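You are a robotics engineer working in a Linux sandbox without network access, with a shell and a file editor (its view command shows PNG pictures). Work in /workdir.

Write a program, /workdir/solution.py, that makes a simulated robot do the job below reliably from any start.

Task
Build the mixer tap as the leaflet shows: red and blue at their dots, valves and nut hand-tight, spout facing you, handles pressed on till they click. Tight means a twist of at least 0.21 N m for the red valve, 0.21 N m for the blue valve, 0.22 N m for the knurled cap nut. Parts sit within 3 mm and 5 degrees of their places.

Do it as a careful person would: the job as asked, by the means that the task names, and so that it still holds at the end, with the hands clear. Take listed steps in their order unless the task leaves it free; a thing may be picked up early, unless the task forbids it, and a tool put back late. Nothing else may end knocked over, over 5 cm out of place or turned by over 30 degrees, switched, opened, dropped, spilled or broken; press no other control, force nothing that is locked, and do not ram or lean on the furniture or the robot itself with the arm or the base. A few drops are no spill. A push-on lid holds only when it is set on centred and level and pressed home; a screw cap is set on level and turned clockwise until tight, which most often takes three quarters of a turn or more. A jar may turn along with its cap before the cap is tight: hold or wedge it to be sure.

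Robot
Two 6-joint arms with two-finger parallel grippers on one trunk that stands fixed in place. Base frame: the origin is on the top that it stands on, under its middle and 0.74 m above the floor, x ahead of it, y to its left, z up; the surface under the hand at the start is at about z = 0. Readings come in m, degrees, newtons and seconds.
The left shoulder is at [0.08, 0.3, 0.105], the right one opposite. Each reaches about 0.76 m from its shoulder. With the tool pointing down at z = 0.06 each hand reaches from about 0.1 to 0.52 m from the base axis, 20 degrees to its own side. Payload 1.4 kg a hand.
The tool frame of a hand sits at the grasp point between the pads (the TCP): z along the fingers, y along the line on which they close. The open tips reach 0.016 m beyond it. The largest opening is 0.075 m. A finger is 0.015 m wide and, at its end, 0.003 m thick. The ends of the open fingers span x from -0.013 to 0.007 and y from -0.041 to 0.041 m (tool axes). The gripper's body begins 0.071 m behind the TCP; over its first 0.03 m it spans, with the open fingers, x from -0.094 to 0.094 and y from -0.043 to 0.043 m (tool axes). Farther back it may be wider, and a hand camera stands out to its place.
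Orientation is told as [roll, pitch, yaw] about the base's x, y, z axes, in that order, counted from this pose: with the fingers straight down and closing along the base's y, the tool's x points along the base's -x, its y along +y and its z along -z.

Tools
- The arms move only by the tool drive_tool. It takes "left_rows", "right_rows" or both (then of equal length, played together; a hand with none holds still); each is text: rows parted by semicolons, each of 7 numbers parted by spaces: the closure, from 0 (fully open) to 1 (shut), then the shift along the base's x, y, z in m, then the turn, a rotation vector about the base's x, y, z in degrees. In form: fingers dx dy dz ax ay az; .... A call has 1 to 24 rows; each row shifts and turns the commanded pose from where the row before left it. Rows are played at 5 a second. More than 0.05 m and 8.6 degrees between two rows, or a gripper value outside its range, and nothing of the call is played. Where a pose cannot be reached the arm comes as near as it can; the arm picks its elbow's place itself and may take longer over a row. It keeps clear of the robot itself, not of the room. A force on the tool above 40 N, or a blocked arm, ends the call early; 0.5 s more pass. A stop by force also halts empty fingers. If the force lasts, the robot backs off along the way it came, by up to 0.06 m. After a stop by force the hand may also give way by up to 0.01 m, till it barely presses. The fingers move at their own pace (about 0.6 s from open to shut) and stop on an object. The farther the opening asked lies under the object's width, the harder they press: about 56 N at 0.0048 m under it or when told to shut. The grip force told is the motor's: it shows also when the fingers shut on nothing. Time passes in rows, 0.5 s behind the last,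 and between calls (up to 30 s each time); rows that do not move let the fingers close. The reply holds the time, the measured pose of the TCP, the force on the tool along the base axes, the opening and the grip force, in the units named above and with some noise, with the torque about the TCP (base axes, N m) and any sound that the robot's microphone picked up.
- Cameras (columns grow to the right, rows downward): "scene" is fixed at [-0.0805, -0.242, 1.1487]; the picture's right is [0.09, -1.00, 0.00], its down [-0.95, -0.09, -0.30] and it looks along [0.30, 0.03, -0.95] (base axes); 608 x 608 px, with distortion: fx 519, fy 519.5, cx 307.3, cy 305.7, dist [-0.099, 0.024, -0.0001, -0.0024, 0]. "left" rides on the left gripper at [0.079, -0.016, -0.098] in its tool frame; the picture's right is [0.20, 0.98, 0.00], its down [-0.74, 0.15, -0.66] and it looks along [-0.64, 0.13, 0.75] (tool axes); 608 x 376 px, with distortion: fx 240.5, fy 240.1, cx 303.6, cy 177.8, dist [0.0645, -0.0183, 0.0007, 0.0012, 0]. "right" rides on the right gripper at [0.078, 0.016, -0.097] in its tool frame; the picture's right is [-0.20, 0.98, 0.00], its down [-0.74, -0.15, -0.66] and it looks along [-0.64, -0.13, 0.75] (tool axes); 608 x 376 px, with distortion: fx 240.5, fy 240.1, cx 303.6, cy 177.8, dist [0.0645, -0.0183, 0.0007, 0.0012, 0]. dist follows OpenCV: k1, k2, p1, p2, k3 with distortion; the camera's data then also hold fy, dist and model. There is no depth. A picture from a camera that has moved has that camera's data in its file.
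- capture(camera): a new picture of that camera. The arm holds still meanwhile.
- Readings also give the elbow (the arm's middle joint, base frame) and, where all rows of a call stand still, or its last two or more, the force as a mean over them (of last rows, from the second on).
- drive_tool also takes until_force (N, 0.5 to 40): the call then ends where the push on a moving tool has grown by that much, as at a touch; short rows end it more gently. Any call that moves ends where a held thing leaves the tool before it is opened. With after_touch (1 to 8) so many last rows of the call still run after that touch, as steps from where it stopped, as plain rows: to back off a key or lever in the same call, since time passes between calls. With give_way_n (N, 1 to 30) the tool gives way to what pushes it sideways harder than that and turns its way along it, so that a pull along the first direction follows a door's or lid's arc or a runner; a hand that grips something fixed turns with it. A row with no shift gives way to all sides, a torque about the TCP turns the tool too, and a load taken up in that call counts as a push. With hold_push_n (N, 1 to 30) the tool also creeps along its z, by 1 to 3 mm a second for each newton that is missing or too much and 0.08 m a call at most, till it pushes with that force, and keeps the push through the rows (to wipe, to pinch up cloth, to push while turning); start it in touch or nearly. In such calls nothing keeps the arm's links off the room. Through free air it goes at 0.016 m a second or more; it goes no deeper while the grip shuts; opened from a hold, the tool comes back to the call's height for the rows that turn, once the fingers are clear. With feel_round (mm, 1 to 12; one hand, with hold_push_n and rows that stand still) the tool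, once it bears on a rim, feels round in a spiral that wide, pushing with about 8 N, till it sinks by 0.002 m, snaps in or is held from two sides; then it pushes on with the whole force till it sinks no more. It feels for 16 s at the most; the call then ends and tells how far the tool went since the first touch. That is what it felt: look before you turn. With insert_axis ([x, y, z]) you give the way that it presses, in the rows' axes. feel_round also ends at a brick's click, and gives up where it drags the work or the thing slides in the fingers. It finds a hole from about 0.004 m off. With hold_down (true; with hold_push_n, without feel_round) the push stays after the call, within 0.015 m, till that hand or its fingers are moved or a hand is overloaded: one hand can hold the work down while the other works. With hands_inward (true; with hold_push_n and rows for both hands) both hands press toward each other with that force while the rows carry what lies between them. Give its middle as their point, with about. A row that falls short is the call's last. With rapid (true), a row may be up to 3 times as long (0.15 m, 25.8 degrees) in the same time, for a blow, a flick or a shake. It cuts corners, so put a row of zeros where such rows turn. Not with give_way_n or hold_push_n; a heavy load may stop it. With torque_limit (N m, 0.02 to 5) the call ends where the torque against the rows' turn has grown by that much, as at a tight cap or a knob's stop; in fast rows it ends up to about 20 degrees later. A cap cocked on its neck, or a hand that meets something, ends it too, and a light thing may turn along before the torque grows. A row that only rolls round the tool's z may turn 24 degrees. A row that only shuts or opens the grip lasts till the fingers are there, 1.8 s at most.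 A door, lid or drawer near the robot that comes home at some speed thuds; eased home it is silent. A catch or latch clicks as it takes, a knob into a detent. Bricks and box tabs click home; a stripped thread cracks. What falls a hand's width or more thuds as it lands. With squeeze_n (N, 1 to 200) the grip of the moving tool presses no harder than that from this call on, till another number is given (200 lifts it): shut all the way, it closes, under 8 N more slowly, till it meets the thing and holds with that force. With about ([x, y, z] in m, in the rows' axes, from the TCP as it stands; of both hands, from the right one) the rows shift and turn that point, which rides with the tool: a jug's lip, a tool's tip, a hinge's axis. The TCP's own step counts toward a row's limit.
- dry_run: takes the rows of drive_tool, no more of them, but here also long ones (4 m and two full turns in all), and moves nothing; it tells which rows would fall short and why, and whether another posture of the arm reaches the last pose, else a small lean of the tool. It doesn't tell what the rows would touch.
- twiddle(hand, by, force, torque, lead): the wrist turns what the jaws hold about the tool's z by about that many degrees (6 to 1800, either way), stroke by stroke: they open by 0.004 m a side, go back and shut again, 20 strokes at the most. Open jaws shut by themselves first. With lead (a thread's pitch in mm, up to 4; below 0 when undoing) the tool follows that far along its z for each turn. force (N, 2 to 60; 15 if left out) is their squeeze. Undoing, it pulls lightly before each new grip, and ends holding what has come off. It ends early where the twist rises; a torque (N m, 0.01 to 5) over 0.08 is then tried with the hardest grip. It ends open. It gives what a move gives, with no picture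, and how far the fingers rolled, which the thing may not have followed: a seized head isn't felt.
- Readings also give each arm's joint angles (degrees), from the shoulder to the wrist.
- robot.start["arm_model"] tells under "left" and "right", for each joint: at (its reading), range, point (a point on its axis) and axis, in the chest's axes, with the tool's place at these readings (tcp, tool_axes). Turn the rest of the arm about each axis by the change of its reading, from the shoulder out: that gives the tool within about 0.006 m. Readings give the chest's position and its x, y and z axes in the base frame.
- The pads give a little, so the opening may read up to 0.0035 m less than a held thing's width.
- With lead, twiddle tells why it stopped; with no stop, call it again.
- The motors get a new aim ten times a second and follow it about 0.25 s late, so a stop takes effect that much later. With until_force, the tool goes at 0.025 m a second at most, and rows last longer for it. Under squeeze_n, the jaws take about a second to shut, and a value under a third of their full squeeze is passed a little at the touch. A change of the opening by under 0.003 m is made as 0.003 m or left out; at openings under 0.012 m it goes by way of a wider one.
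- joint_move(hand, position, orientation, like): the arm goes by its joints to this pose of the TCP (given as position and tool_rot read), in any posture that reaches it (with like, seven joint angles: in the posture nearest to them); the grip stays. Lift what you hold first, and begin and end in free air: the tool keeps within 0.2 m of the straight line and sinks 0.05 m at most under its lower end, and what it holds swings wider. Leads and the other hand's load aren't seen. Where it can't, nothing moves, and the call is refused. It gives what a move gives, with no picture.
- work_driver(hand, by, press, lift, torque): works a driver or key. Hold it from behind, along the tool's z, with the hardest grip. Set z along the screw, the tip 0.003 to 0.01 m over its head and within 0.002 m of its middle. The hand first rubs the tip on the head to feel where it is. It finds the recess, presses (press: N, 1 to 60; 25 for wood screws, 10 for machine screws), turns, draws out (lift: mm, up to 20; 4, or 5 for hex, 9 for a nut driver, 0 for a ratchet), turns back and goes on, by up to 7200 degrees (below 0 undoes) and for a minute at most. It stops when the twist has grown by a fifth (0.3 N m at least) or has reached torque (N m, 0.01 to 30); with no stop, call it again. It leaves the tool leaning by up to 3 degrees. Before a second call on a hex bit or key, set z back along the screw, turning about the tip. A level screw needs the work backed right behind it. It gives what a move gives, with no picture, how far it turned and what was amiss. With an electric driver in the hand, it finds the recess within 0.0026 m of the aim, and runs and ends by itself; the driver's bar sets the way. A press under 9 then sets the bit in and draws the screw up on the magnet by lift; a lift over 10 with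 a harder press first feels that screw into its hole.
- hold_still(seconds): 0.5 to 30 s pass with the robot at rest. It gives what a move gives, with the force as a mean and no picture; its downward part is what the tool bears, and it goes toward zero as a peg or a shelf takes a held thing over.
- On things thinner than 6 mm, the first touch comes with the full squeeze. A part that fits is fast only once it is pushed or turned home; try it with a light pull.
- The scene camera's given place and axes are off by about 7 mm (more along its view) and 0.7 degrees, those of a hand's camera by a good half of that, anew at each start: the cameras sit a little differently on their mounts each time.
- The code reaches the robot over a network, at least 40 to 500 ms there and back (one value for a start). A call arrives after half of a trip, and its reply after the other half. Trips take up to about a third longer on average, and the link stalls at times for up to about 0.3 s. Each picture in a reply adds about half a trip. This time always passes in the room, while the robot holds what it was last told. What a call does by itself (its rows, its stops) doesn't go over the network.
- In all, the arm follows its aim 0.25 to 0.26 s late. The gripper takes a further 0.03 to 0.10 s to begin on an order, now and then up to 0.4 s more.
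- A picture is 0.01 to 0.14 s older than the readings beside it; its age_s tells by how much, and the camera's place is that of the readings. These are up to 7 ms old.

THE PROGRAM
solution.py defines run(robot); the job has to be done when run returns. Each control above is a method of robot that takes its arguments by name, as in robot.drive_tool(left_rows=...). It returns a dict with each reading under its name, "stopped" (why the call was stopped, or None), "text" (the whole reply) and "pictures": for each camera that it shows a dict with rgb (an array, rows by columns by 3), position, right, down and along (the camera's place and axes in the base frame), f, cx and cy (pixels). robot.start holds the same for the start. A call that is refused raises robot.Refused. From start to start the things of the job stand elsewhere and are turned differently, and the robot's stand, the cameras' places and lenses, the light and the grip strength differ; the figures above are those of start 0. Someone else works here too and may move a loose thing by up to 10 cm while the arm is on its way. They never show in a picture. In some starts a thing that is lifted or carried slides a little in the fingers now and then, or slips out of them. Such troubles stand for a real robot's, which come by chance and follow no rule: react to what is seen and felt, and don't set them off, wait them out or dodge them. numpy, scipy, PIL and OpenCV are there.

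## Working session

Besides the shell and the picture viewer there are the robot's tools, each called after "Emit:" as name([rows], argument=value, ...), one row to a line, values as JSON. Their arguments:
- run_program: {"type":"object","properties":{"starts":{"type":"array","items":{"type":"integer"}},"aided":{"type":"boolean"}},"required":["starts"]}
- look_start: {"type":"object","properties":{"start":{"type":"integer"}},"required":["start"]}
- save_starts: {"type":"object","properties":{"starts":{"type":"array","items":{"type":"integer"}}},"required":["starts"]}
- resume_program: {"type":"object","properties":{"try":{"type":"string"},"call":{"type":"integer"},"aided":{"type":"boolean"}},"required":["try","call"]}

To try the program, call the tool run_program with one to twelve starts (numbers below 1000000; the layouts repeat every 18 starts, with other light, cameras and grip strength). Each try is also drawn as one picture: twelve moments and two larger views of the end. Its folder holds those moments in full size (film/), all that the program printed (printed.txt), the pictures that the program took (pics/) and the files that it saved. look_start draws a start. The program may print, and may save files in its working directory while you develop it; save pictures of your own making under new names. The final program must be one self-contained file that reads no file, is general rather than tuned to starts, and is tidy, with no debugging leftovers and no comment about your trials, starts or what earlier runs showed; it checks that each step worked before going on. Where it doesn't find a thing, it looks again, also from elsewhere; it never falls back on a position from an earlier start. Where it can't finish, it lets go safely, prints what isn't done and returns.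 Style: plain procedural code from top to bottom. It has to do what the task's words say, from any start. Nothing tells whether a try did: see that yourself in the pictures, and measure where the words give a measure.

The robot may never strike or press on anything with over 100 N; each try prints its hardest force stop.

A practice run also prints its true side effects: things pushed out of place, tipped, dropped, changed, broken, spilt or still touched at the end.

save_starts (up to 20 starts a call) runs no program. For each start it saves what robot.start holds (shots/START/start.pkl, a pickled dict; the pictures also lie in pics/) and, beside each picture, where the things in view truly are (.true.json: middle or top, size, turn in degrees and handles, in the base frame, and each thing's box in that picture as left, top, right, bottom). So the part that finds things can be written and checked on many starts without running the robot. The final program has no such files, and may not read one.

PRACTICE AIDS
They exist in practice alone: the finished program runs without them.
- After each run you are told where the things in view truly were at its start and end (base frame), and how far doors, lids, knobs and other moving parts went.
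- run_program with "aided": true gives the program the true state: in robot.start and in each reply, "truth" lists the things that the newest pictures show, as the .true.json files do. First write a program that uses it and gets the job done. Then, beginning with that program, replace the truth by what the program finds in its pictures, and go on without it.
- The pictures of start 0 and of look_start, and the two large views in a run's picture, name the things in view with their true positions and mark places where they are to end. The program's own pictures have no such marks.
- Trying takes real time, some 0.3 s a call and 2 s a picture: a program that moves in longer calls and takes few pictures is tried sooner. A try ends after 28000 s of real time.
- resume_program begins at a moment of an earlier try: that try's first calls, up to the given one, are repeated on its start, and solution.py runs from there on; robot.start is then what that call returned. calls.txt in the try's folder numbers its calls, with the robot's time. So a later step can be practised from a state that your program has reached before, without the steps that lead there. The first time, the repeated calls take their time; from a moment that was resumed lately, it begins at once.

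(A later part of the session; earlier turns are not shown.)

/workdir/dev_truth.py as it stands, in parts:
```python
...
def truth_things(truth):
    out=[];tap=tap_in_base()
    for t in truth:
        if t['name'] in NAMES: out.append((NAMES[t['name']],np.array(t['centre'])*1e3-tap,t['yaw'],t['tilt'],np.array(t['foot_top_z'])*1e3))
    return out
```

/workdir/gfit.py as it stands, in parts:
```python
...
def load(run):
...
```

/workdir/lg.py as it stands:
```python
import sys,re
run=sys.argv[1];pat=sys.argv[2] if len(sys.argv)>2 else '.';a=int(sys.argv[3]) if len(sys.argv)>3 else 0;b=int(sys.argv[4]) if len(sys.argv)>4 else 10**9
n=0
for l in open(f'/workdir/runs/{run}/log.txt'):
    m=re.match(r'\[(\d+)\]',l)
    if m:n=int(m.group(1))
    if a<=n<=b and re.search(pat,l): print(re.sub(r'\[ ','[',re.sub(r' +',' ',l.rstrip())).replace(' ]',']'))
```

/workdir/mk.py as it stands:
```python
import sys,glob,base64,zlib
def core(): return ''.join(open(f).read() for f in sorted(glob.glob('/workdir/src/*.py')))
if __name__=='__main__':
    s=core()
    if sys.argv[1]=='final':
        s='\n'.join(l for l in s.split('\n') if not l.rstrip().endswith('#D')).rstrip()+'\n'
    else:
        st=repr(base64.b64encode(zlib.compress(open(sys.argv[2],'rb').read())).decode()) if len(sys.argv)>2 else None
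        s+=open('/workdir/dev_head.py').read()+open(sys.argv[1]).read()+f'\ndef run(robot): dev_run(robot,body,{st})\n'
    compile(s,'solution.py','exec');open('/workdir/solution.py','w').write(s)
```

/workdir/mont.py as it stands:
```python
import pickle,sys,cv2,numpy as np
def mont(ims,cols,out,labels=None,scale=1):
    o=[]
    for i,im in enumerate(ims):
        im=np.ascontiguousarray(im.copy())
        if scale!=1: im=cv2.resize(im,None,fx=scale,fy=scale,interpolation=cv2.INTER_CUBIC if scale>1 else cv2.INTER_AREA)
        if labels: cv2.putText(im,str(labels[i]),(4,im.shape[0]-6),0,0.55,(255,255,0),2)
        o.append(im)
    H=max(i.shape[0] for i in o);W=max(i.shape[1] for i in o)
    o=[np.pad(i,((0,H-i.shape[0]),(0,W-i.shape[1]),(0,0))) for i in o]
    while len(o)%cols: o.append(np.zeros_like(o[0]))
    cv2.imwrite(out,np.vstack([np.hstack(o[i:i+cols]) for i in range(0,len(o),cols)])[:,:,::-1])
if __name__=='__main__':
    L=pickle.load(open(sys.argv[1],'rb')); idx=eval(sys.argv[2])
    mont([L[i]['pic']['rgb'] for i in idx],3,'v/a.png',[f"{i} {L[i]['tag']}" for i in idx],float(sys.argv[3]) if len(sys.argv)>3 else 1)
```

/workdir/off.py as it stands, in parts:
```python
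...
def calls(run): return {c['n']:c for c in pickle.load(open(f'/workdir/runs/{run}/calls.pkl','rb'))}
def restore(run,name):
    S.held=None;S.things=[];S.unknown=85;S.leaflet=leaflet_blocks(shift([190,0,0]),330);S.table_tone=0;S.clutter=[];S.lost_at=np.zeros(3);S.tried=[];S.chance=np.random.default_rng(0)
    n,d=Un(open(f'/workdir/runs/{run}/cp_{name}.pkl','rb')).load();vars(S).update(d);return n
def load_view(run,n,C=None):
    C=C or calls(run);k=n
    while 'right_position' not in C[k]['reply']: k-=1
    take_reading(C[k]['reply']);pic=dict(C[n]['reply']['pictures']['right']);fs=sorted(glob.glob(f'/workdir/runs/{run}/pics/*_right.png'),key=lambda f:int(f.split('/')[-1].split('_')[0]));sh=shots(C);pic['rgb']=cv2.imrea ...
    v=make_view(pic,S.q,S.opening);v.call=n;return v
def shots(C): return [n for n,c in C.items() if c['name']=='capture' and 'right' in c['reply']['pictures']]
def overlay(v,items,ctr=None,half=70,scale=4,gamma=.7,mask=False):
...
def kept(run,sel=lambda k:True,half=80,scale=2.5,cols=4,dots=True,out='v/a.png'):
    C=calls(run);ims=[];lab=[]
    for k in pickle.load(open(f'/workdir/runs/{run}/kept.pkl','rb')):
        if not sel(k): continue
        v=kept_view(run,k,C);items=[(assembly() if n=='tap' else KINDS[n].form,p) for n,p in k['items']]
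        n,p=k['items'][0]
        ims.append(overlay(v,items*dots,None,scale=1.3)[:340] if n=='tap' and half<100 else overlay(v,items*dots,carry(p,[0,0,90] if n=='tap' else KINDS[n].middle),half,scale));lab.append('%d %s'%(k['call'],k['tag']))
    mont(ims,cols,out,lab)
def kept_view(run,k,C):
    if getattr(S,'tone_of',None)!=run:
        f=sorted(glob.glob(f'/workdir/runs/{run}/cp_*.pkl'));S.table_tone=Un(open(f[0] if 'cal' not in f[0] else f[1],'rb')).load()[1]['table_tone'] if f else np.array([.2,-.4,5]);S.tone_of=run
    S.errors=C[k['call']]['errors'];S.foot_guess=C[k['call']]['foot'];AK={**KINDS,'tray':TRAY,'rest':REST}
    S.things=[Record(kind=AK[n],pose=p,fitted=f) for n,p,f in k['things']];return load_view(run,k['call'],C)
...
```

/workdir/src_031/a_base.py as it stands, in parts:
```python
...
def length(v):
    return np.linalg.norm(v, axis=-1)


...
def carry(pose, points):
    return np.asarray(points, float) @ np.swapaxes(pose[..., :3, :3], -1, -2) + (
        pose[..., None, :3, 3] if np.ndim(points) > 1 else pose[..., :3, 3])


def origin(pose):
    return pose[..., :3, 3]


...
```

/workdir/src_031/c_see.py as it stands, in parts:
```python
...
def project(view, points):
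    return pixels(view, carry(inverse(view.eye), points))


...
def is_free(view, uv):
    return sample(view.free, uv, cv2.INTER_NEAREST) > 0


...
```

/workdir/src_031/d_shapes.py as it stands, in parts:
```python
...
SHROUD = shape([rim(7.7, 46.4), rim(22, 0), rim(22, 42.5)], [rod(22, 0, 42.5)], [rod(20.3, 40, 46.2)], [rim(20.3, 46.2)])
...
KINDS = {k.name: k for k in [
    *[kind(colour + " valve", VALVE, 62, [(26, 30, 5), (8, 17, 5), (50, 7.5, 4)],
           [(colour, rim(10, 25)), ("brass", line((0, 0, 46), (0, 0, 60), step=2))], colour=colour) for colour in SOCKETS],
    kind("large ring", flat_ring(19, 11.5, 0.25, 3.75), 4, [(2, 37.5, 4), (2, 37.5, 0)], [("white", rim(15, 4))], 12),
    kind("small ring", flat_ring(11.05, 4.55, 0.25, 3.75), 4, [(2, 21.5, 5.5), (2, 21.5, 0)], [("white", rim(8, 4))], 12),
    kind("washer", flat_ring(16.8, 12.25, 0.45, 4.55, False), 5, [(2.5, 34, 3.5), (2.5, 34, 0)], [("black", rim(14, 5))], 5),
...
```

```bash
cd /workdir; cat > x.py <<'EOF'
exec(open('/workdir/off.py').read())
ims=[];lab=[]
for run,a,b in (('031_start57',380,445),('031_start60',900,950),('031_start63',505,560),('031_start61',615,700)):
    C=calls(run);K=[k for k in pickle.load(open(f'runs/{run}/kept.pkl','rb')) if a<k['call']<b and k['tag'] in('inspect','hold') and k['items'][0][0]=='shroud'][:3]
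    for k in K:
        v=kept_view(run,k,C);n,p=k['items'][0];ims.append(overlay(v,[],carry(p,KINDS[n].middle),80,2.2));lab.append('%s %d %s'%(run[-2:],k['call'],k['tag']))
mont(ims,3,'v/a.png',lab)
EOF
python x.py; python lg.py 031_start57 'found|cand|take|inspect|hold|TRUE' 380 450 | cut -c1-150; python lg.py 031_start60 'found|cand|take|inspect|hold|TRUE' 900 950 | cut -c1-150
```

```text
[413] found blue handle 0.43 [-0.03 -0.04 15.29 115.06 -279.89 -0.]
[413] TRUE [115. -279. 14.] est-true [0.06 -0.89 0.] tilt 0 yaw 16.0
[413] candidate shroud 0.42 True [108.03 37.71 -102.71 67.51 -262.66 25.16]
[413] found shroud 0.42 [108.03 37.71 -102.71 67.51 -262.66 25.16]
[413] TRUE [51. -276. 22.] est-true [-1.63 -1.07 1.99] tilt 92 yaw 124.0
[415] take shroud lean 20 cost 2.43 (30, 44, 9) 5.5 [-39.23 -23.66 142.68 55.14 108.3 71.46]
[418] inspect shroud 0.52 0.52 0.56 1.0 [0.16 0.01 0.06 -0.74 -1.63 -0.99]
[420] inspect shroud 0.57 0.57 0.59 1.0 [0.08 -0.29 -0.67 -0.33 -0.43 0.]
[426] hold shroud 0.5 0.66 0.0 [-0.76 7.16 1.23 -0.06 -0.27 -1.37] 42.8 bank -1.44
[429] hold shroud 0.47 0.7 0 [-0.05 -0.63 0.09 -0.14 0.16 -0.13] 42.8 bank -1.54
[432] hold shroud 0.62 0.77 0 [0. 0. -0. 0.1 -0.08 -0.63] 42.8 bank -1.54
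[444] hold shroud 0.46 0.65 0.0 [0.14 -2.91 -0.23 0.17 0.2 -0.11] 42.7 bank -1.26
[448] TRUE [1. 76. 86.] est-true [0.86 0.29 -0.74] tilt 0 yaw -147.0
[934] found shroud 0.48 [0.2 -0.28 -0.28 -92.48 -286.09 0.06]
[934] TRUE [-93. -283. 23.] est-true [0.52 -3.09 0.2] tilt 180 yaw 18.0
[934] candidate red handle 0.37 True [-36.96 71.83 126.71 -8.62 -185.34 10.21]
[934] found red handle 0.37 [-36.96 71.83 126.71 -8.62 -185.34 10.21]
[934] TRUE [-10. -173. 16.] est-true [-0.73 -0.09 0.65] tilt 63 yaw -145.0
[935] take shroud lean 25 cost 2.09 (30, 44, 9) 5.5 [-47.05 1.21 124.17 35.57 106.35 43.92]
[938] inspect shroud 0.32 0.42 0.57 1.0 [0.02 0.06 0.02 -0.55 -0.63 -1.21]
[941] inspect shroud 0.42 0.42 0.6 1.0 [0.1 -0.01 -0.04 0.17 -1.95 -0.54]
[948] hold shroud 0.44 0.55 0.0 [0.31 7.19 -0.66 -3.09 -0.4 -0.91] 42.3 bank 0.73
[950] hold shroud 0.53 0.68 0 [-0.26 -0.47 0.69 -0.31 -0.17 1.61] 42.3 bank -0.0
```

View /workdir/v/a.png

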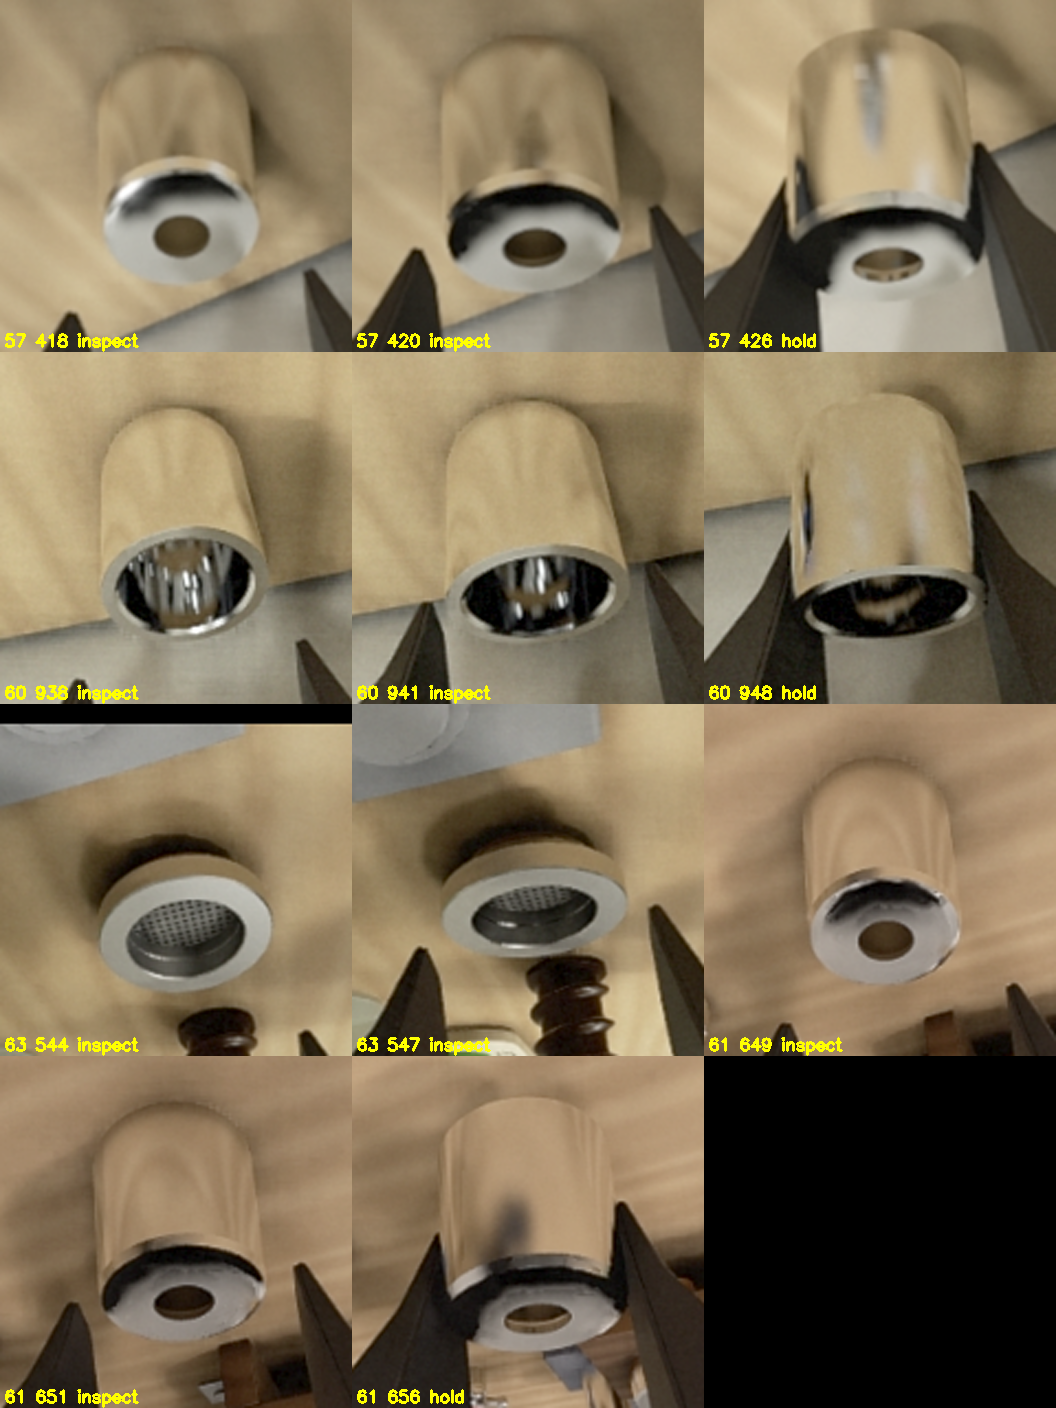

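```bash
cd /workdir; cat > sp.py <<'EOF'
# sp.py: RUN:first:last:x,y,z ...  closest views of a place
exec(open('/workdir/off.py').read())
ims=[];lab=[];n=int(os.environ.get('N',3));half=int(os.environ.get('H',70))
for arg in sys.argv[1:]:
    run,a,b,p=arg.split(':');run=run if '_' in run else '031_start'+run;p=np.array(eval(p),float);restore(run,'det');C=calls(run)
    vs=[load_view(run,k,C) for k in shots(C) if int(a)<=k<=int(b)]
    vs=sorted((v for v in vs if is_free(v,project(v,p))),key=lambda v:length(origin(v.eye)-p))[:n]
    for v in vs: ims.append(overlay(v,[],p,half,170/half));lab.append('%s %d'%(run[-2:],v.call))
mont(ims,n if n>2 else 4,'v/a.png',lab)
EOF
N=2 python sp.py 61:890:1017:191,8,2 57:835:1000:-3,165,8 62:150:413:-3,151,6 63:933:1065:88,28,32 65:1338:1469:89,31,23 63:560:762:167,-154,22 64:442:649:58,-324,22 56:1139:1272:82,-286,16; python lg.py 031_start63 'found|cand|take|inspect|hold|TRUE|gripped|TROU' 931 1070 | cut -c1-150;  python lg.py 031_start65 'found|cand|take|inspect|hold|TRUE|gripped|TROU' 1338 1410 | cut -c1-150;  python lg.py 031_start62 'found|cand|take|inspect|hold|TRUE|gripped|TROU' 150 413 | cut -c1-150
```

```text
[933] TROUBLE the spout slipped out of the fingers
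[966] candidate spout 0.35 True [52.99 87.2 77.99 148.05 -163.57 22.8]
[966] found spout 0.35 [52.99 87.2 77.99 148.05 -163.57 22.8]
[966] TRUE [88. 28. 32.] est-true [77.04 -128.23 -16.88] tilt 19 yaw -170.0
[966] TROUBLE the spout can't be taken where it is
[999] candidate spout 0.36 True [54.47 88.63 79.03 148.94 -163.39 22.12]
[999] found spout 0.36 [54.47 88.63 79.03 148.94 -163.39 22.12]
[999] TRUE [88. 28. 32.] est-true [76.66 -127.65 -16.97] tilt 19 yaw -170.0
[999] TROUBLE the spout can't be taken where it is
[1032] candidate spout 0.3 True [80.65 -48.02 -56.93 195.35 -146.2 18.44]
[1032] found spout 0.3 [80.65 -48.02 -56.93 195.35 -146.2 18.44]
[1032] TRUE [88. 28. 32.] est-true [93.07 -238.51 -18.05] tilt 19 yaw -170.0
[1036] take spout lean -70 cost 25.81 (39, 35.5, 7) 5.5 [10.07 21.08 102.69 35.45 96.05 -16.86]
[1039] inspect spout 0.19 0.23 0.4 0.98 [0.49 -0.31 1.16 2.9 3.86 0.58]
[1041] inspect spout 0.21 0.25 0.44 1.0 [-0.22 -0.45 0.26 -1.34 0.15 -0.38]
[1047] gripped 43.7 52.0 [0.48 -0.42 7.28]
[1048] TROUBLE the fingers did not shut on the spout as they should
[1054] take spout lean -70 cost 29.12 (39, 35.5, 7) 5.5 [10.41 20.76 103.29 34.31 95.48 -17.8]
[1057] inspect spout 0.19 0.22 0.42 1.0 [0.41 -0.17 8.34 4.38 -5.38 -0.58]
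[1060] inspect spout 0.19 0.23 0.39 0.99 [-0.67 0.5 -0.89 -0.03 -1.15 -1.05]
[1064] gripped 42.8 52.2 [0.43 0.58 7.04]
[1065] TROUBLE the fingers did not shut on the spout as they should
[1338] TROUBLE the spout slipped out of the fingers
[1371] candidate spout 0.4 True [-83.39 -51.52 53. 92.82 -32.97 24.15]
[1371] found spout 0.4 [-83.39 -51.52 53. 92.82 -32.97 24.15]
[1371] TRUE [89. 31. 23.] est-true [-9.44 0.51 -4.] tilt 104 yaw -19.0
[1371] TROUBLE the spout can't be taken where it is
[1404] candidate spout 0.39 True [-85.88 -43.01 49.59 90.67 -36.38 31.79]
[1404] found spout 0.39 [-85.88 -43.01 49.59 90.67 -36.38 31.79]
[1404] TRUE [89. 31. 23.] est-true [-2.95 -1.85 2.1] tilt 104 yaw -19.0
[1404] TROUBLE the spout can't be taken where it is
[150] TROUBLE the washer slipped out of the fingers
[182] found washer 0.81 [-5.26 -1.83 -0.68 -2.67 150.55 3.03]
[182] TRUE [-3. 151. 6.] est-true [0.33 -0.45 -3.5] tilt 11 yaw -114.0
[183] take washer lean 10 cost 6.67 (2.5, 34, 0) 5.5 [46.08 35.47 81.09 57. 83.49 -30.07]
[187] inspect washer 0.76 0.76 0.92 0.47 [-0.02 -0.04 -0. -0.08 0.28 0.52]
[189] inspect washer 0.59 0.59 0.74 0.27 [0. -0.02 0. 0.89 -0.11 0.17]
[189] TROUBLE the washer is no longer where it was
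[224] found washer 0.83 [-5.17 -0.6 0.42 -1.85 151.13 0.36]
[224] TRUE [-3. 151. 6.] est-true [1.15 0.13 -3.5] tilt 11 yaw -114.0
[225] take washer lean 5 cost 7.55 (2.5, 34, 0) 5.5 [48.19 38.8 75.8 64.28 84.97 -49.43]
[229] inspect washer 0.88 0.88 0.93 0.38 [-0.03 -0.01 -0.01 -0.5 -0.76 0.69]
[232] inspect washer 0.51 0.51 0.17 0.11 [-0.01 0.01 -0. -0.89 -1.08 -0.61]
[232] TROUBLE the washer is no longer where it was
[266] found washer 0.82 [-6.82 -0.8 0.08 -1.49 150.3 1.89]
[266] TRUE [-3. 151. 6.] est-true [1.51 -0.7 -3.5] tilt 11 yaw -114.0
[267] take washer lean 5 cost 8.36 (2.5, 34, 0) 5.5 [48.7 37.08 78.65 64.63 84.17 -68.65]
[270] inspect washer 0.7 0.7 0.86 0.46 [-0.02 0. -0. -0.66 0.05 0.58]
[273] inspect washer 0.52 0.52 0.74 0.32 [-0.02 -0. -0. 0.35 -0.22 -0.04]
[282] gripped 27.8 8.8 [0.47 0.34 12.85]
[283] TROUBLE the fingers did not shut on the washer as they should
[399] found washer 0.8 [-8.36 -4.7 0.21 -1.52 150.33 0.57]
[399] TRUE [-4. 150. 6.] est-true [2.48 0.33 -3.5] tilt 11 yaw -113.0
[400] take washer lean 5 cost 8.85 (2.5, 34, 0) 5.5 [45.94 40.85 72.4 63.85 87.73 -11.5]
[404] inspect washer 0.72 0.72 0.74 0.86 [-0.11 -0.04 0. -1.17 0.64 0.26]
[407] inspect washer 0.52 0.52 0.52 0.82 [-0.03 -0.02 -0. -0.55 0.93 1.36]
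[412] gripped 21.1 4.0 [0.94 -0.7 12.58]
[413] TROUBLE the fingers did not shut on the washer as they should
```

View /workdir/v/a.png

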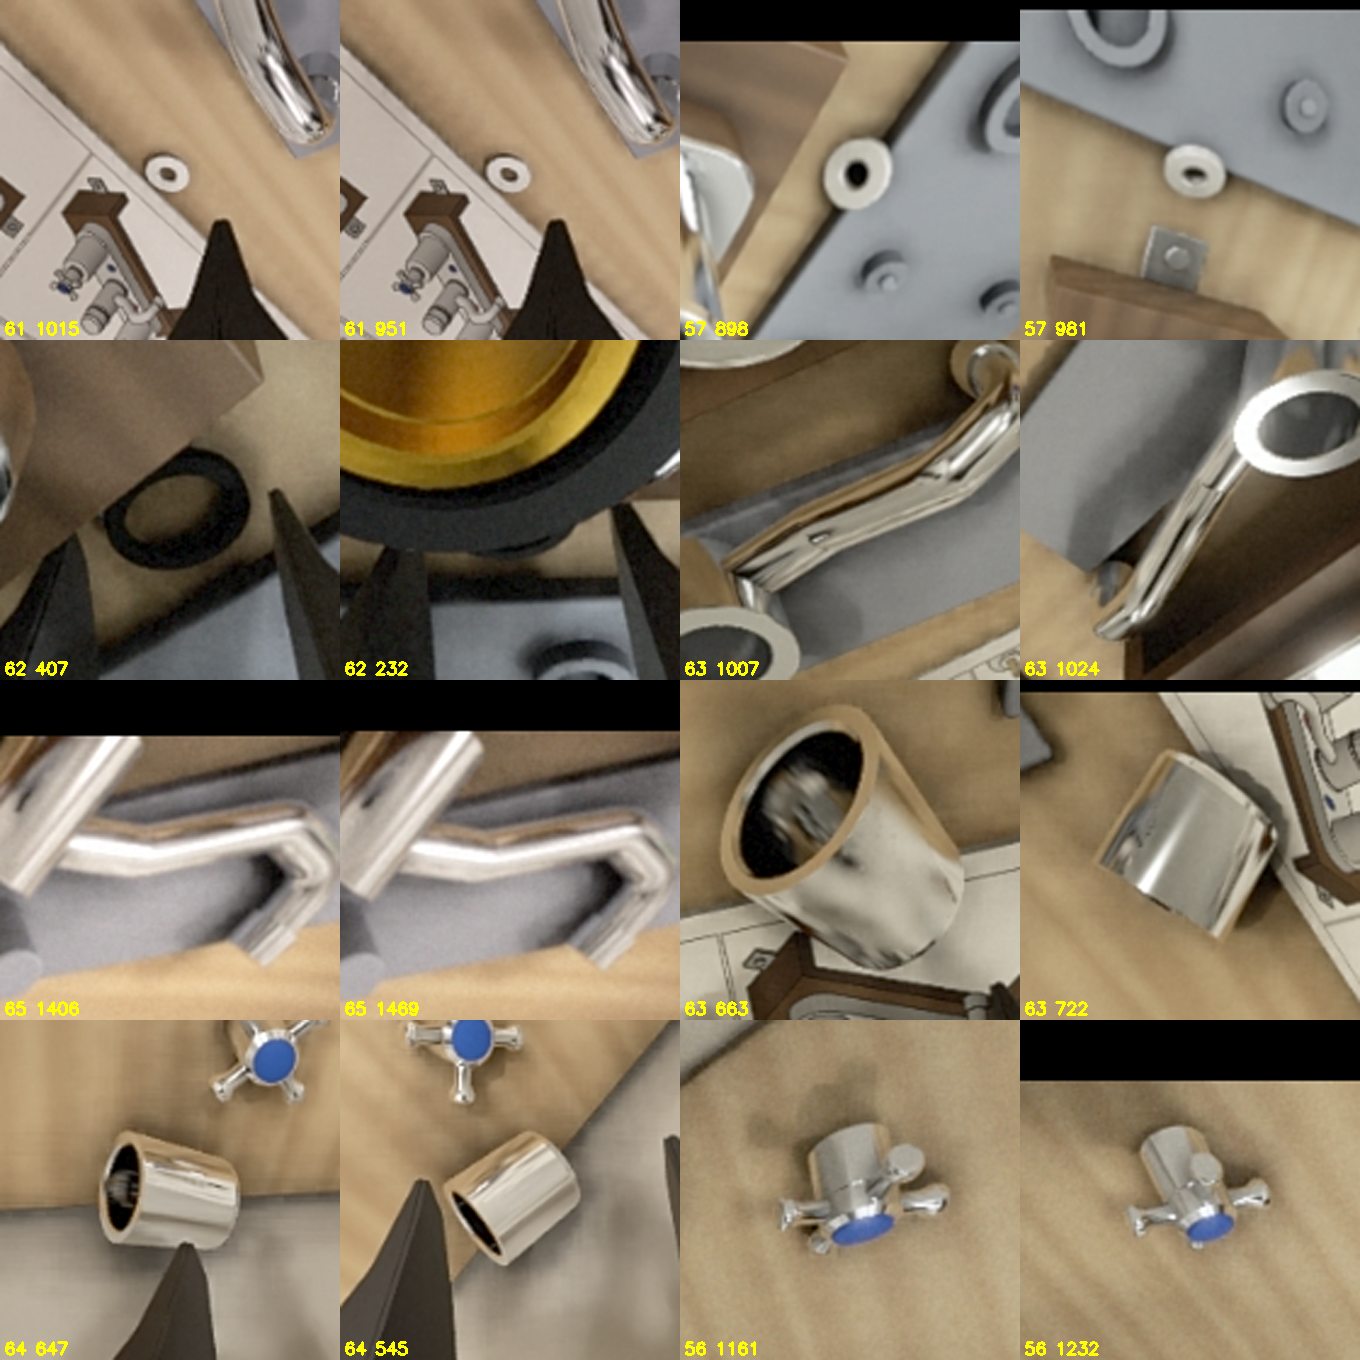

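```bash
cd /workdir; python lg.py 031_start65 'take|inspect|hold|TRUE|HELD|gripped|TROU|peck|inserted|STEP|found' 575 660 | cut -c1-140; python lg.py 031_start65 'settle|lower' 645 660 | cut -c1-140; echo; python lg.py 031_start58 'take|inspect|hold|HELD|gripped|TROU|pecked|inserted|STEP|found' 489 680 | cut -c1-140 | head -40; python lg.py 031_start56 '.' 1078 1090 | cut -c1-260
```

```text
[575] hold shroud 0.54 0.71 0 [-0.03 -0.01 0.05 -0. -0.02 0.43] 42.6 bank -0.34
[575] HELD est-true [5.38 1.78 -3.02] along ray 6.4 tilt 0.2 true 1
[581] peck -0.5 0.0 [2.12 0.56 4.27]
[586] pecked [2.25 0.98 -4.6] inside -6
[590] hold shroud 0.53 0.71 0 [0.05 -0.31 -0.07 0.02 -0.03 -0.01] 42.6 bank -0.25
[590] HELD est-true [5.32 1.7 -3.2] along ray 6.4 tilt 0.5 true 1
[596] peck -0.5 0.0 [1.89 0.6 3.82]
[601] pecked [2.35 0.64 -4.95] inside -6
[605] hold shroud 0.53 0.67 0 [-0.02 -0.19 0.03 0.09 0.01 -0.43] 42.6 bank -0.29
[605] HELD est-true [4.84 1.66 -3.57] along ray 6.2 tilt 0.5 true 1
[611] peck -0.5 0.0 [1.55 0.27 4.47]
[614] pecked [1.89 0.53 0.96] inside -6
[618] hold shroud 0.55 0.66 0 [0.15 -0.02 -0.23 0.13 0.02 -1.06] 42.6 bank -0.02
[618] HELD est-true [3.98 1.41 -2.39] along ray 4.8 tilt 0.5 true 1
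[624] peck -0.5 0.0 [0.87 0.18 3.6]
[626] pecked [0.99 0.33 3.13] inside -6
[630] hold shroud 0.57 0.69 0 [-0.07 -0.18 0.1 -0. 0.13 0.12] 42.6 bank -0.14
[630] HELD est-true [4. 1.47 -2.39] along ray 4.8 tilt 0.4 true 1
[636] peck -1.0 -0.5 [0.78 0.02 4.27]
[639] pecked [1.12 0.27 0.39] inside -6
[643] hold shroud 0.56 0.7 0 [0.1 -0.49 -0.16 0.03 -0.06 -0.14] 42.6 bank 0.05
[643] HELD est-true [3.81 1.3 -2.02] along ray 4.4 tilt 0.5 true 1
[649] peck -1.0 -0.5 [0.67 -0.09 2.84]
[651] pecked [0.72 0.3 2.74] inside -6
[655] hold shroud 0.51 0.68 0 [-0.03 -0.16 0.05 0.11 0.07 -0.27] 42.6 bank -0.01
[655] HELD est-true [4.27 1.26 -2.72] along ray 5.2 tilt 1.1 true 2
[658] TROUBLE the hand met something
[645] settle [1.76 0.72 -0.84] [15.6, 1.7, -4.1]
[646] settle [1.76 0.62 -0.74] [15.8, 3.2, -3.8]
[647] settle [1.58 0.58 -0.63] [16.2, 1.6, -5.8]
[648] settle [1.66 0.52 -0.2] [17.3, 3.0, -2.6]
[649] settle [1.66 0.42 -0.2] [17.6, 2.8, -3.1]
[650] lower 3.0 0.0 [17.5, 2.7, -2.1]
[651] lower 6.0 0.05 [19.0, 2.3, -1.1]
[653] settle [1.92 0.33 1.66] [17.8, 2.6, -3.3]
[654] settle [1.97 0.25 1.67] [16.6, 2.8, -1.4]
[656] settle [2. 0.79 3.58] [17.0, 2.7, 1.2]
[657] settle [11.72 3.36 2.82] [0.3, -0.6, 0.5]

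[491] TROUBLE the shroud slipped out of the fingers
[523] found shroud 0.41 [0. -0.05 0.01 59.05 -138.84 -0.]
[524] take shroud lean 20 cost 1.65 (30, 44, 9) 5.5 [1.96 11.55 112.48 37. 93.8 13.57]
[527] inspect shroud 0.47 0.47 0.57 0.87 [0.06 -0.09 0. 4.96 -2.28 0.75]
[529] inspect shroud 0.4 0.4 0.48 0.84 [0.11 -0.01 0.14 -1.19 -0.26 -0.12]
[532] gripped 43.4 55.7 [1.25 0.76 6.15]
[534] hold shroud 0.43 0.56 0.0 [-0.46 -3.42 0.68 -2.18 0.21 0.93] 43.0 bank -0.82
[536] hold shroud 0.5 0.65 0 [0.15 0.39 -0.22 0.08 -0.84 1.6] 43.0 bank -0.55
[536] HELD est-true [6.93 2.29 -5.41] along ray 9.0 tilt 0.3 true 15
[540] hold shroud 0.43 0.61 0 [-0.13 0.53 0.19 0.14 -0.1 -0.24] 43.0 bank -0.78
[540] HELD est-true [6.76 2.02 -5.44] along ray 8.9 tilt 0.2 true 15
[547] pecked [2.02 -0.07 -5.52] inside -6
[551] hold shroud 0.45 0.64 0 [-0.24 -0.13 0.35 0.06 0.13 -0.7] 42.7 bank -1.21
[551] HELD est-true [5.73 1.29 -5.25] along ray 7.8 tilt 0.6 true 15
[558] pecked [1.33 0.45 -5.45] inside -6
[562] hold shroud 0.46 0.68 0 [0.02 -0.39 -0.02 0.07 0.02 0.22] 42.7 bank -1.18
[562] HELD est-true [6. 1.81 -5.41] along ray 8.2 tilt 0.2 true 14
[570] pecked [1.88 -0.05 -5.35] inside -6
[573] hold shroud 0.46 0.68 0 [0.03 0.04 -0.04 0.03 -0.02 -0.02] 42.7 bank -1.14
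[573] HELD est-true [6.58 1.92 -5.74] along ray 8.9 tilt 0.2 true 14
[579] pecked [1.49 0.46 -5.09] inside -6
[582] hold shroud 0.45 0.67 0 [0.09 0.08 -0.13 -0.04 0.11 -0.2] 42.7 bank -0.98
[582] HELD est-true [6.21 2.07 -5.3] along ray 8.4 tilt 0.5 true 14
[590] pecked [1.29 0.82 -4.47] inside -6
[593] hold shroud 0.46 0.67 0 [0.03 0.05 -0.04 0.05 0.04 0.02] 42.7 bank -0.93
[593] HELD est-true [6.2 1.71 -5.97] along ray 8.7 tilt 0.2 true 14
[600] pecked [1.43 0.96 -4.9] inside -6
[603] hold shroud 0.47 0.71 0 [-0.05 0.1 0.07 -0.02 -0.01 0.1] 42.7 bank -1.01
[603] HELD est-true [6.37 2.32 -5.93] along ray 8.9 tilt 0.3 true 14
[609] pecked [1.59 0.69 -5.37] inside -6
[612] hold shroud 0.46 0.66 0 [0.08 0.15 -0.11 -0.05 -0.02 -0.13] 42.7 bank -0.87
[612] HELD est-true [6.05 1.42 -5.53] along ray 8.3 tilt 0.2 true 14
[618] pecked [1.79 0.05 -5.14] inside -6
[621] hold shroud 0.46 0.65 0 [0.01 -0.15 -0.01 0.04 0.01 0.02] 42.5 bank -0.86
[621] HELD est-true [6.73 1.95 -5.36] along ray 8.8 tilt 0.2 true 14
[628] pecked [1.74 -0.23 -5.14] inside -6
[631] hold shroud 0.46 0.65 0 [-0.03 0.1 0.05 0.02 -0.01 0.15] 42.5 bank -0.92
[631] HELD est-true [6.22 1.68 -5.84] along ray 8.6 tilt 0.1 true 15
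[640] pecked [1.8 0.39 -5.55] inside -6
[644] hold shroud 0.45 0.65 0 [0.01 0.03 -0.01 -0.01 0. -0.02] 42.5 bank -0.91
[1079] tap 0.85 331 [-0.02 0.36 -0.2 0.72 -0.25 0.28]
[1079] fitted spout 0.64 0.77 0.6 [0.03 -0.6 -3.34] tilt 0.91 yaw 179.37
[1079] TRUE [-55. 1. 103.] est-true [1.04 -0.4 -1.65] tilt 0 yaw -91.0
[1079] checkpoint s12
[1079] === STEP 12 red handle
[1080] take red handle lean 15 cost 2.51 (21, 50, 6) 5.5 [-43.34 -25.35 144.73 49.28 80.6 -41.06]
[1082] stopped None ["right hand out of reach, approached as far as the arm can: row 13 (row 13: the arm would meet the robot's body; short by 0.01 m and 5.0 degrees)"]
[1083] stopped None ["right hand out of reach, approached as far as the arm can: row 1 (row 1: the arm would meet the robot's body; short by 0.012 m and 6.0 degrees)"]
[1083] TROUBLE the arm was stopped on its way
[1084] take red handle lean 15 cost 2.53 (21, 50, 6) 5.5 [-42.16 -24.84 144.39 50.46 101.99 48.16]
[1087] inspect red handle 0.55 0.55 0.74 1.0 [0.05 0.07 0.52 0.56 -0.11 0.63]
[1088] settle [-0.67 -1.32 0.81] [0.4, -0.4, 1.0]
[1089] inspect red handle 0.43 0.43 0.73 1.0 [0. -0.02 -0.23 0.19 -0.14 -0.42]
[1090] settle [-0.42 -0.16 0.19] [-1.3, 0.0, 0.7]
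```

```bash
cd /workdir; python lg.py 031_start65 'take|inspect|hold|TRUE|HELD|gripped|TROU|pecked|inserted|STEP|found' 440 575 | cut -c1-140 | head -40; echo ...; python lg.py 031_start65 'take|inspect|TRUE|gripped|TROU|inserted|STEP|found' 655 1050 | cut -c1-140;  python lg.py 031_start65 'HELD' 655 1050 | cut -c1-140 | awk 'NR%3==1'; cat > x.py <<'EOF'
exec(open('/workdir/off.py').read())
run='031_start65';C=calls(run);ims=[];lab=[]
K=[k for k in pickle.load(open(f'runs/{run}/kept.pkl','rb')) if k['tag'] in('inspect','hold') and k['items'][0][0]=='shroud']
K=[k for k in K if 470<k['call']<700];print([k['call'] for k in K])
for k in K[:6]:
    v=kept_view(run,k,C);n,p=k['items'][0];ims.append(overlay(v,[(SHROUD,p)],carry(p,KINDS[n].middle),80,2.8));lab.append('%s %d %s'%(run[-2:],k['call'],k['tag']))
mont(ims,3,'v/a.png',lab)
EOF
python x.py
```

```text
[475] === STEP 4 shroud
[477] take shroud lean 25 cost 1.86 (30, 44, 9) 5.5 [8.51 26.54 93.65 36.68 87.67 -0.79]
[480] inspect shroud 0.48 0.48 0.6 1.0 [-0.04 0.47 0.03 -0.56 -0.35 -0.34]
[482] inspect shroud 0.47 0.47 0.69 1.0 [-0.1 0.61 0.23 -0.11 0.14 0.19]
[489] gripped 42.9 57.6 [1.16 0.48 5.98]
[491] hold shroud 0.6 0.81 0 [0.25 0.4 -0.48 -0.24 0.02 -0.93] 42.9 bank 0.54
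[493] hold shroud 0.62 0.8 0 [-0.38 0.37 0.76 -0.05 0.15 -0.28] 42.9 bank -0.31
[493] HELD est-true [-0.57 0.2 0.77] along ray -0.7 tilt 0.7 true 2
[498] hold shroud 0.69 0.88 0 [-0.37 0.13 0.74 0.07 0.25 0.08] 42.9 bank -1.13
[498] HELD est-true [-1.87 0.17 0.69] along ray -1.6 tilt 0.6 true 2
[505] pecked [-0.59 0.55 -9.87] inside -6
[511] hold shroud 0.42 0.73 0.0 [0.48 0.37 -0.97 0.03 -0.4 0.62] 42.9 bank -0.05
[511] HELD est-true [-0.75 0.03 -0.11] along ray -0.5 tilt 0.8 true 3
[511] inserted [0.56 0.01 63.69] 0.76 lag 8.75
[515] TRUE [0. 76. 86.] est-true [1.38 0.95 -1.28] tilt 0 yaw 42.0
[515] === STEP 5 shroud
[516] take shroud lean 20 cost 1.69 (30, 44, 9) 5.5 [38.21 -14.98 138.48 38.7 87.43 -1.18]
[519] inspect shroud 0.55 0.55 0.63 1.0 [-0.19 0.21 0.03 0.58 1.05 -1.92]
[521] inspect shroud 0.5 0.5 0.56 1.0 [-0.15 0.06 0.2 1.56 1.89 -0.55]
[524] gripped 42.6 58.2 [0.92 0.36 5.59]
[526] hold shroud 0.49 0.62 0 [0.08 -0.3 -0.12 -0.9 -0.4 -0.72] 42.6 bank 0.14
[528] hold shroud 0.55 0.66 0 [-0.16 -0.15 0.26 -0.05 -0.03 0.84] 42.6 bank -0.17
[528] HELD est-true [5.53 1.67 -1.69] along ray 5.7 tilt 0.2 true 0
[533] hold shroud 0.54 0.68 0 [-0.15 -0.1 0.24 0.1 0.28 -0.12] 42.6 bank -0.45
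[533] HELD est-true [5.06 1.75 -3.01] along ray 6.1 tilt 1.6 true 1
[544] pecked [1.76 0.23 -4.19] inside -6
[547] hold shroud 0.52 0.64 0 [-0.01 -0.11 0.02 0.02 -0.1 -0.06] 42.6 bank -0.47
[547] HELD est-true [4.78 1.49 -2.88] along ray 5.7 tilt 0.5 true 0
[557] pecked [1.88 0.82 -4.16] inside -6
[560] hold shroud 0.51 0.66 0 [0.1 0.08 -0.16 0. -0.06 0.29] 42.6 bank -0.29
[560] HELD est-true [5.08 1.47 -3.43] along ray 6.3 tilt 0.2 true 1
[571] pecked [2.41 0.52 -4.39] inside -6
[575] hold shroud 0.54 0.71 0 [-0.03 -0.01 0.05 -0. -0.02 0.43] 42.6 bank -0.34
[575] HELD est-true [5.38 1.78 -3.02] along ray 6.4 tilt 0.2 true 1
...
[658] TROUBLE the hand met something
[710] found shroud 0.45 [-0.01 0. 0.05 -158.1 75.95 -0.06]
[710] TRUE [-160. 76. 23.] est-true [1.9 -0.05 0.2] tilt 0 yaw 123.0
[711] take shroud lean 20 cost 1.69 (30, 44, 9) 5.5 [62.87 2.12 123.24 36.41 88.99 3.22]
[714] inspect shroud 0.55 0.55 0.58 1.0 [-0.17 0.12 0.01 2.13 1.53 -2.19]
[716] inspect shroud 0.52 0.52 0.64 1.0 [0.08 0.21 -0.6 0.41 1.68 -0.62]
[719] gripped 42.2 57.9 [0.98 -0.27 5.61]
[730] TROUBLE the hand met something
[784] found shroud 0.46 [-0.04 0.02 0.08 -163.29 72.82 -0.07]
[784] TRUE [-165. 73. 23.] est-true [1.71 -0.18 0.2] tilt 0 yaw 125.0
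[785] take shroud lean 20 cost 1.73 (30, 44, 9) 5.5 [62.33 1.36 123.95 37.28 81.97 -16.18]
[788] inspect shroud 0.45 0.45 0.52 1.0 [-0.22 -0.25 0.08 -0.12 2.03 -1.25]
[791] inspect shroud 0.48 0.48 0.58 1.0 [-0.29 -0.26 -0.14 1.21 0.3 -0.42]
[794] gripped 41.8 58.5 [-0.39 -0.09 5.77]
[951] TROUBLE the shroud did not go into its place
[1002] found shroud 0.48 [-0.07 0.02 0.1 -137.79 96.78 -0.06]
[1002] TRUE [-139. 97. 23.] est-true [1.21 -0.22 0.2] tilt 0 yaw 102.0
[1003] take shroud lean 20 cost 1.69 (30, 44, 9) 5.5 [61.29 7.93 116.82 36.94 88.43 1.68]
[1006] inspect shroud 0.55 0.55 0.6 1.0 [-0.39 -0.01 0.03 1.49 2.25 -1.98]
[1008] inspect shroud 0.58 0.58 0.62 1.0 [0.16 0.21 -1.08 -0.37 1.38 -0.15]
[1013] gripped 41.8 58.0 [0.72 0.13 5.25]
[1042] inserted [0.85 -0.05 63.35] 0.12 lag 8.08
[1046] TRUE [0. -76. 86.] est-true [1.82 1.07 -1.31] tilt 0 yaw 64.0
[1046] === STEP 6 small ring
[1048] take small ring lean 25 cost 5.67 (2, 21.5, 5.5) 5.5 [49.48 46.62 61.48 48.16 87.86 0.13]
[655] HELD est-true [4.27 1.26 -2.72] along ray 5.2 tilt 1.1 true 2
[798] HELD est-true [2.66 1.03 -2.2] along ray 3.5 tilt 0.2 true 11
[824] HELD est-true [1.18 0.13 -1.96] along ray 1.9 tilt 0.1 true 10
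[860] HELD est-true [0.84 0.19 -1.96] along ray 1.6 tilt 0.2 true 9
[900] HELD est-true [1.36 -0.13 -1.52] along ray 1.8 tilt 0.7 true 8
[941] HELD est-true [0.96 -0.41 -2.15] along ray 1.7 tilt 1.9 true 7
[1030] HELD est-true [-0.03 -0.85 0.16] along ray -0.3 tilt 0.5 true 2
[480, 482, 491, 493, 498, 511, 519, 521, 526, 528, 533, 547, 560, 575, 590, 605, 618, 630, 643, 655]
```

View /workdir/v/a.png

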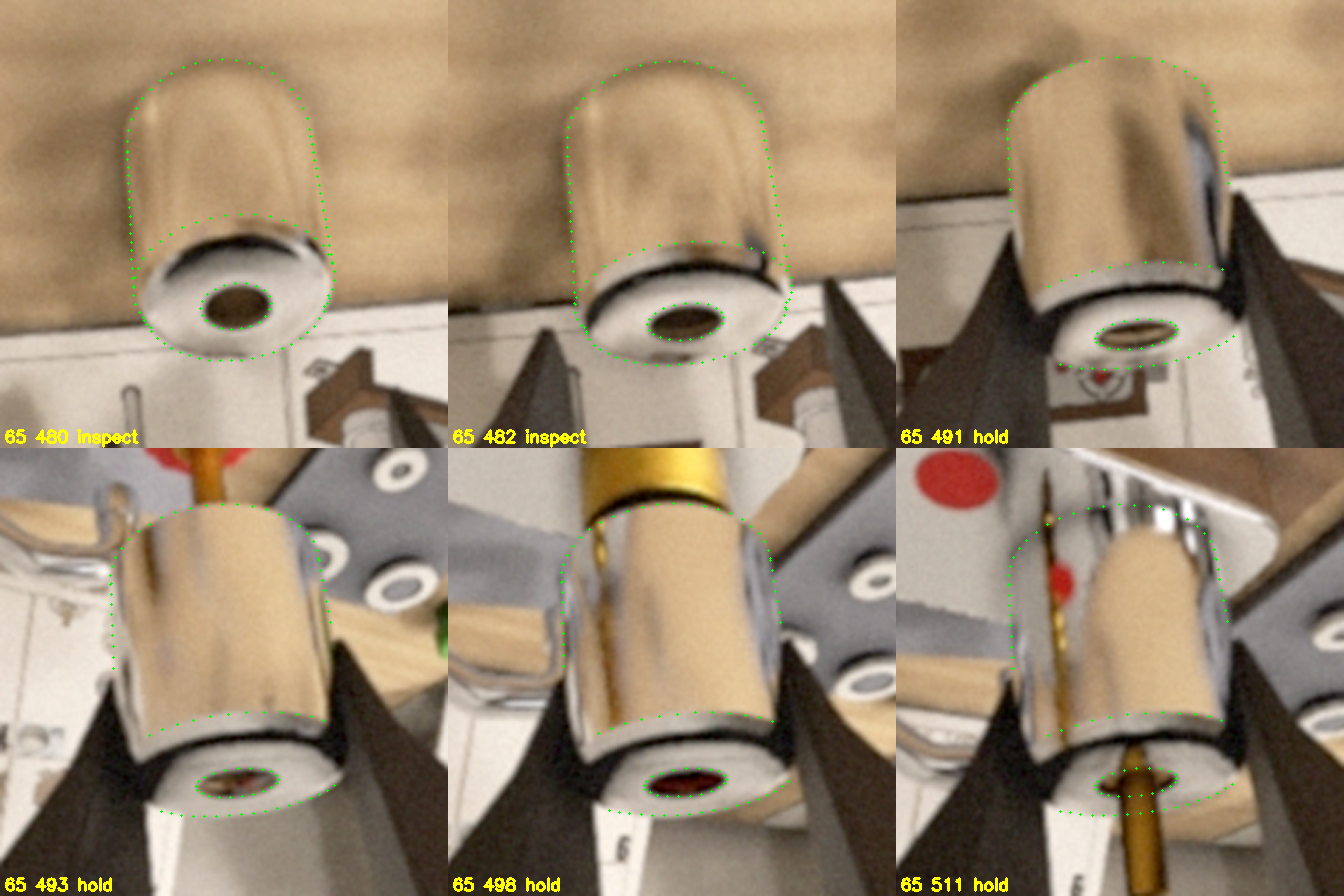

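```bash
cd /workdir; cat > x.py <<'EOF'
exec(open('/workdir/off.py').read())
run='031_start65';C=calls(run);ims=[];lab=[]
K=[k for k in pickle.load(open(f'runs/{run}/kept.pkl','rb')) if k['tag'] in('inspect','hold') and k['items'][0][0]=='shroud']
K=[k for k in K if k['call'] in (519,521,526,528,533,798)]
for k in K[:6]:
    v=kept_view(run,k,C);n,p=k['items'][0];ims.append(overlay(v,[(SHROUD,p)],carry(p,KINDS[n].middle),75,3));lab.append('%s %d %s'%(run[-2:],k['call'],k['tag']))
    T=[t for t in truth_things(C[k['call']]['reply'].get('truth') or []) if t[0]=='shroud'];print(k['call'],carry(p,KINDS[n].middle),[t[1] for t in T])
mont(ims,3,'v/a.png',lab)
EOF
python x.py; python lg.py 031_start65 '.' 515 534 | cut -c1-140;python lg.py 031_start65 'misses|errors' 0 70 | tail -3
```

```text
519 [-116.98  -51.84   21.28] [array([ 0., 76., 86.]), array([-119.,  -53.,   23.])]
521 [-115.42  -49.95   20.73] [array([ 0., 76., 86.]), array([-119.,  -53.,   23.])]
526 [-117.42  -52.33   57.53] [array([ 0., 76., 86.]), array([-121.,  -55.,   59.])]
528 [  3.26 -74.91 170.05] [array([ 0., 76., 86.]), array([ -2., -76., 172.])]
533 [  1.38 -75.42 115.46] [array([ 0., 76., 86.]), array([ -3., -78., 118.])]
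798 [ -0.01 -74.31 171.62] [array([ 0., 76., 86.]), array([ -3., -75., 174.])]
[515] tap 0.91 148 [-0.11 -0.1 0.08 0.44 -0.18 -0.5]
[515] fitted shroud 0.45 0.67 0.9 [1.14 0.76 -1.08] tilt 0.76 yaw 30.35
[515] TRUE [0. 76. 86.] est-true [1.38 0.95 -1.28] tilt 0 yaw 42.0
[515] checkpoint s5
[515] === STEP 5 shroud
[516] take shroud lean 20 cost 1.69 (30, 44, 9) 5.5 [38.21 -14.98 138.48 38.7 87.43 -1.18]
[519] inspect shroud 0.55 0.55 0.63 1.0 [-0.19 0.21 0.03 0.58 1.05 -1.92]
[520] settle [-0.06 1.06 0.66] [2.0, 1.2, 0.9]
[521] inspect shroud 0.5 0.5 0.56 1.0 [-0.15 0.06 0.2 1.56 1.89 -0.55]
[522] settle [-0.42 -0.72 0.62] [-0.5, 0.2, 1.1]
[523] settle [0.64 0.07 -0.24] [-0.9, 0.1, 0.6]
[524] gripped 42.6 58.2 [0.92 0.36 5.59]
[526] hold shroud 0.49 0.62 0 [0.08 -0.3 -0.12 -0.9 -0.4 -0.72] 42.6 bank 0.14
[528] tap 0.84 503 [0.23 -0.12 -0.16 -0.11 -0.24 -0.28]
[528] hold shroud 0.55 0.66 0 [-0.16 -0.15 0.26 -0.05 -0.03 0.84] 42.6 bank -0.17
[528] HELD est-true [5.53 1.67 -1.69] along ray 5.7 tilt 0.2 true 0
[529] settle [-0.49 1.2 -2.8] [1.3, 0.3, 1.0]
[530] settle [0.05 -0.38 -0.33] [0.6, -0.2, -0.7]
[531] settle [2.15 0.52 3.16] [1.7, 0.3, 0.3]
[532] settle [2.06 0.81 0.56] [0.6, 0.5, 0.6]
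[533] tap 0.81 419 [-0.18 0.38 0.07 -0.87 0.74 0.48]
[533] hold shroud 0.54 0.68 0 [-0.15 -0.1 0.24 0.1 0.28 -0.12] 42.6 bank -0.45
[533] HELD est-true [5.06 1.75 -3.01] along ray 6.1 tilt 1.6 true 1
[534] settle [1.82 0.25 -0.26] [-1.1, -1.1, -2.0]
 errors [0. -0.66 -0.2 -2.04 1.5 -0.09 0. 0.09 0.14 0.16 1.31 0. -0.28 -0.52 0.28 -15.68 4.3 1.53 -0.1 0.45 0.19 -3.4 -1.51 -2.34]
[26] misses [11.94 4.19 2.9 2.37 3.34 4.88 3.51 4.41 4.8 1.44 5.28 2.28]
 errors [0. -0.65 -0.19 -2.05 1.5 -0.1 -0. 0.09 0.14 0.17 1.34 -0. -0.28 -0.52 0.28 -15.68 4.29 1.61 -0.11 0.44 0.2 -3.35 -1.58 -2.3]
```

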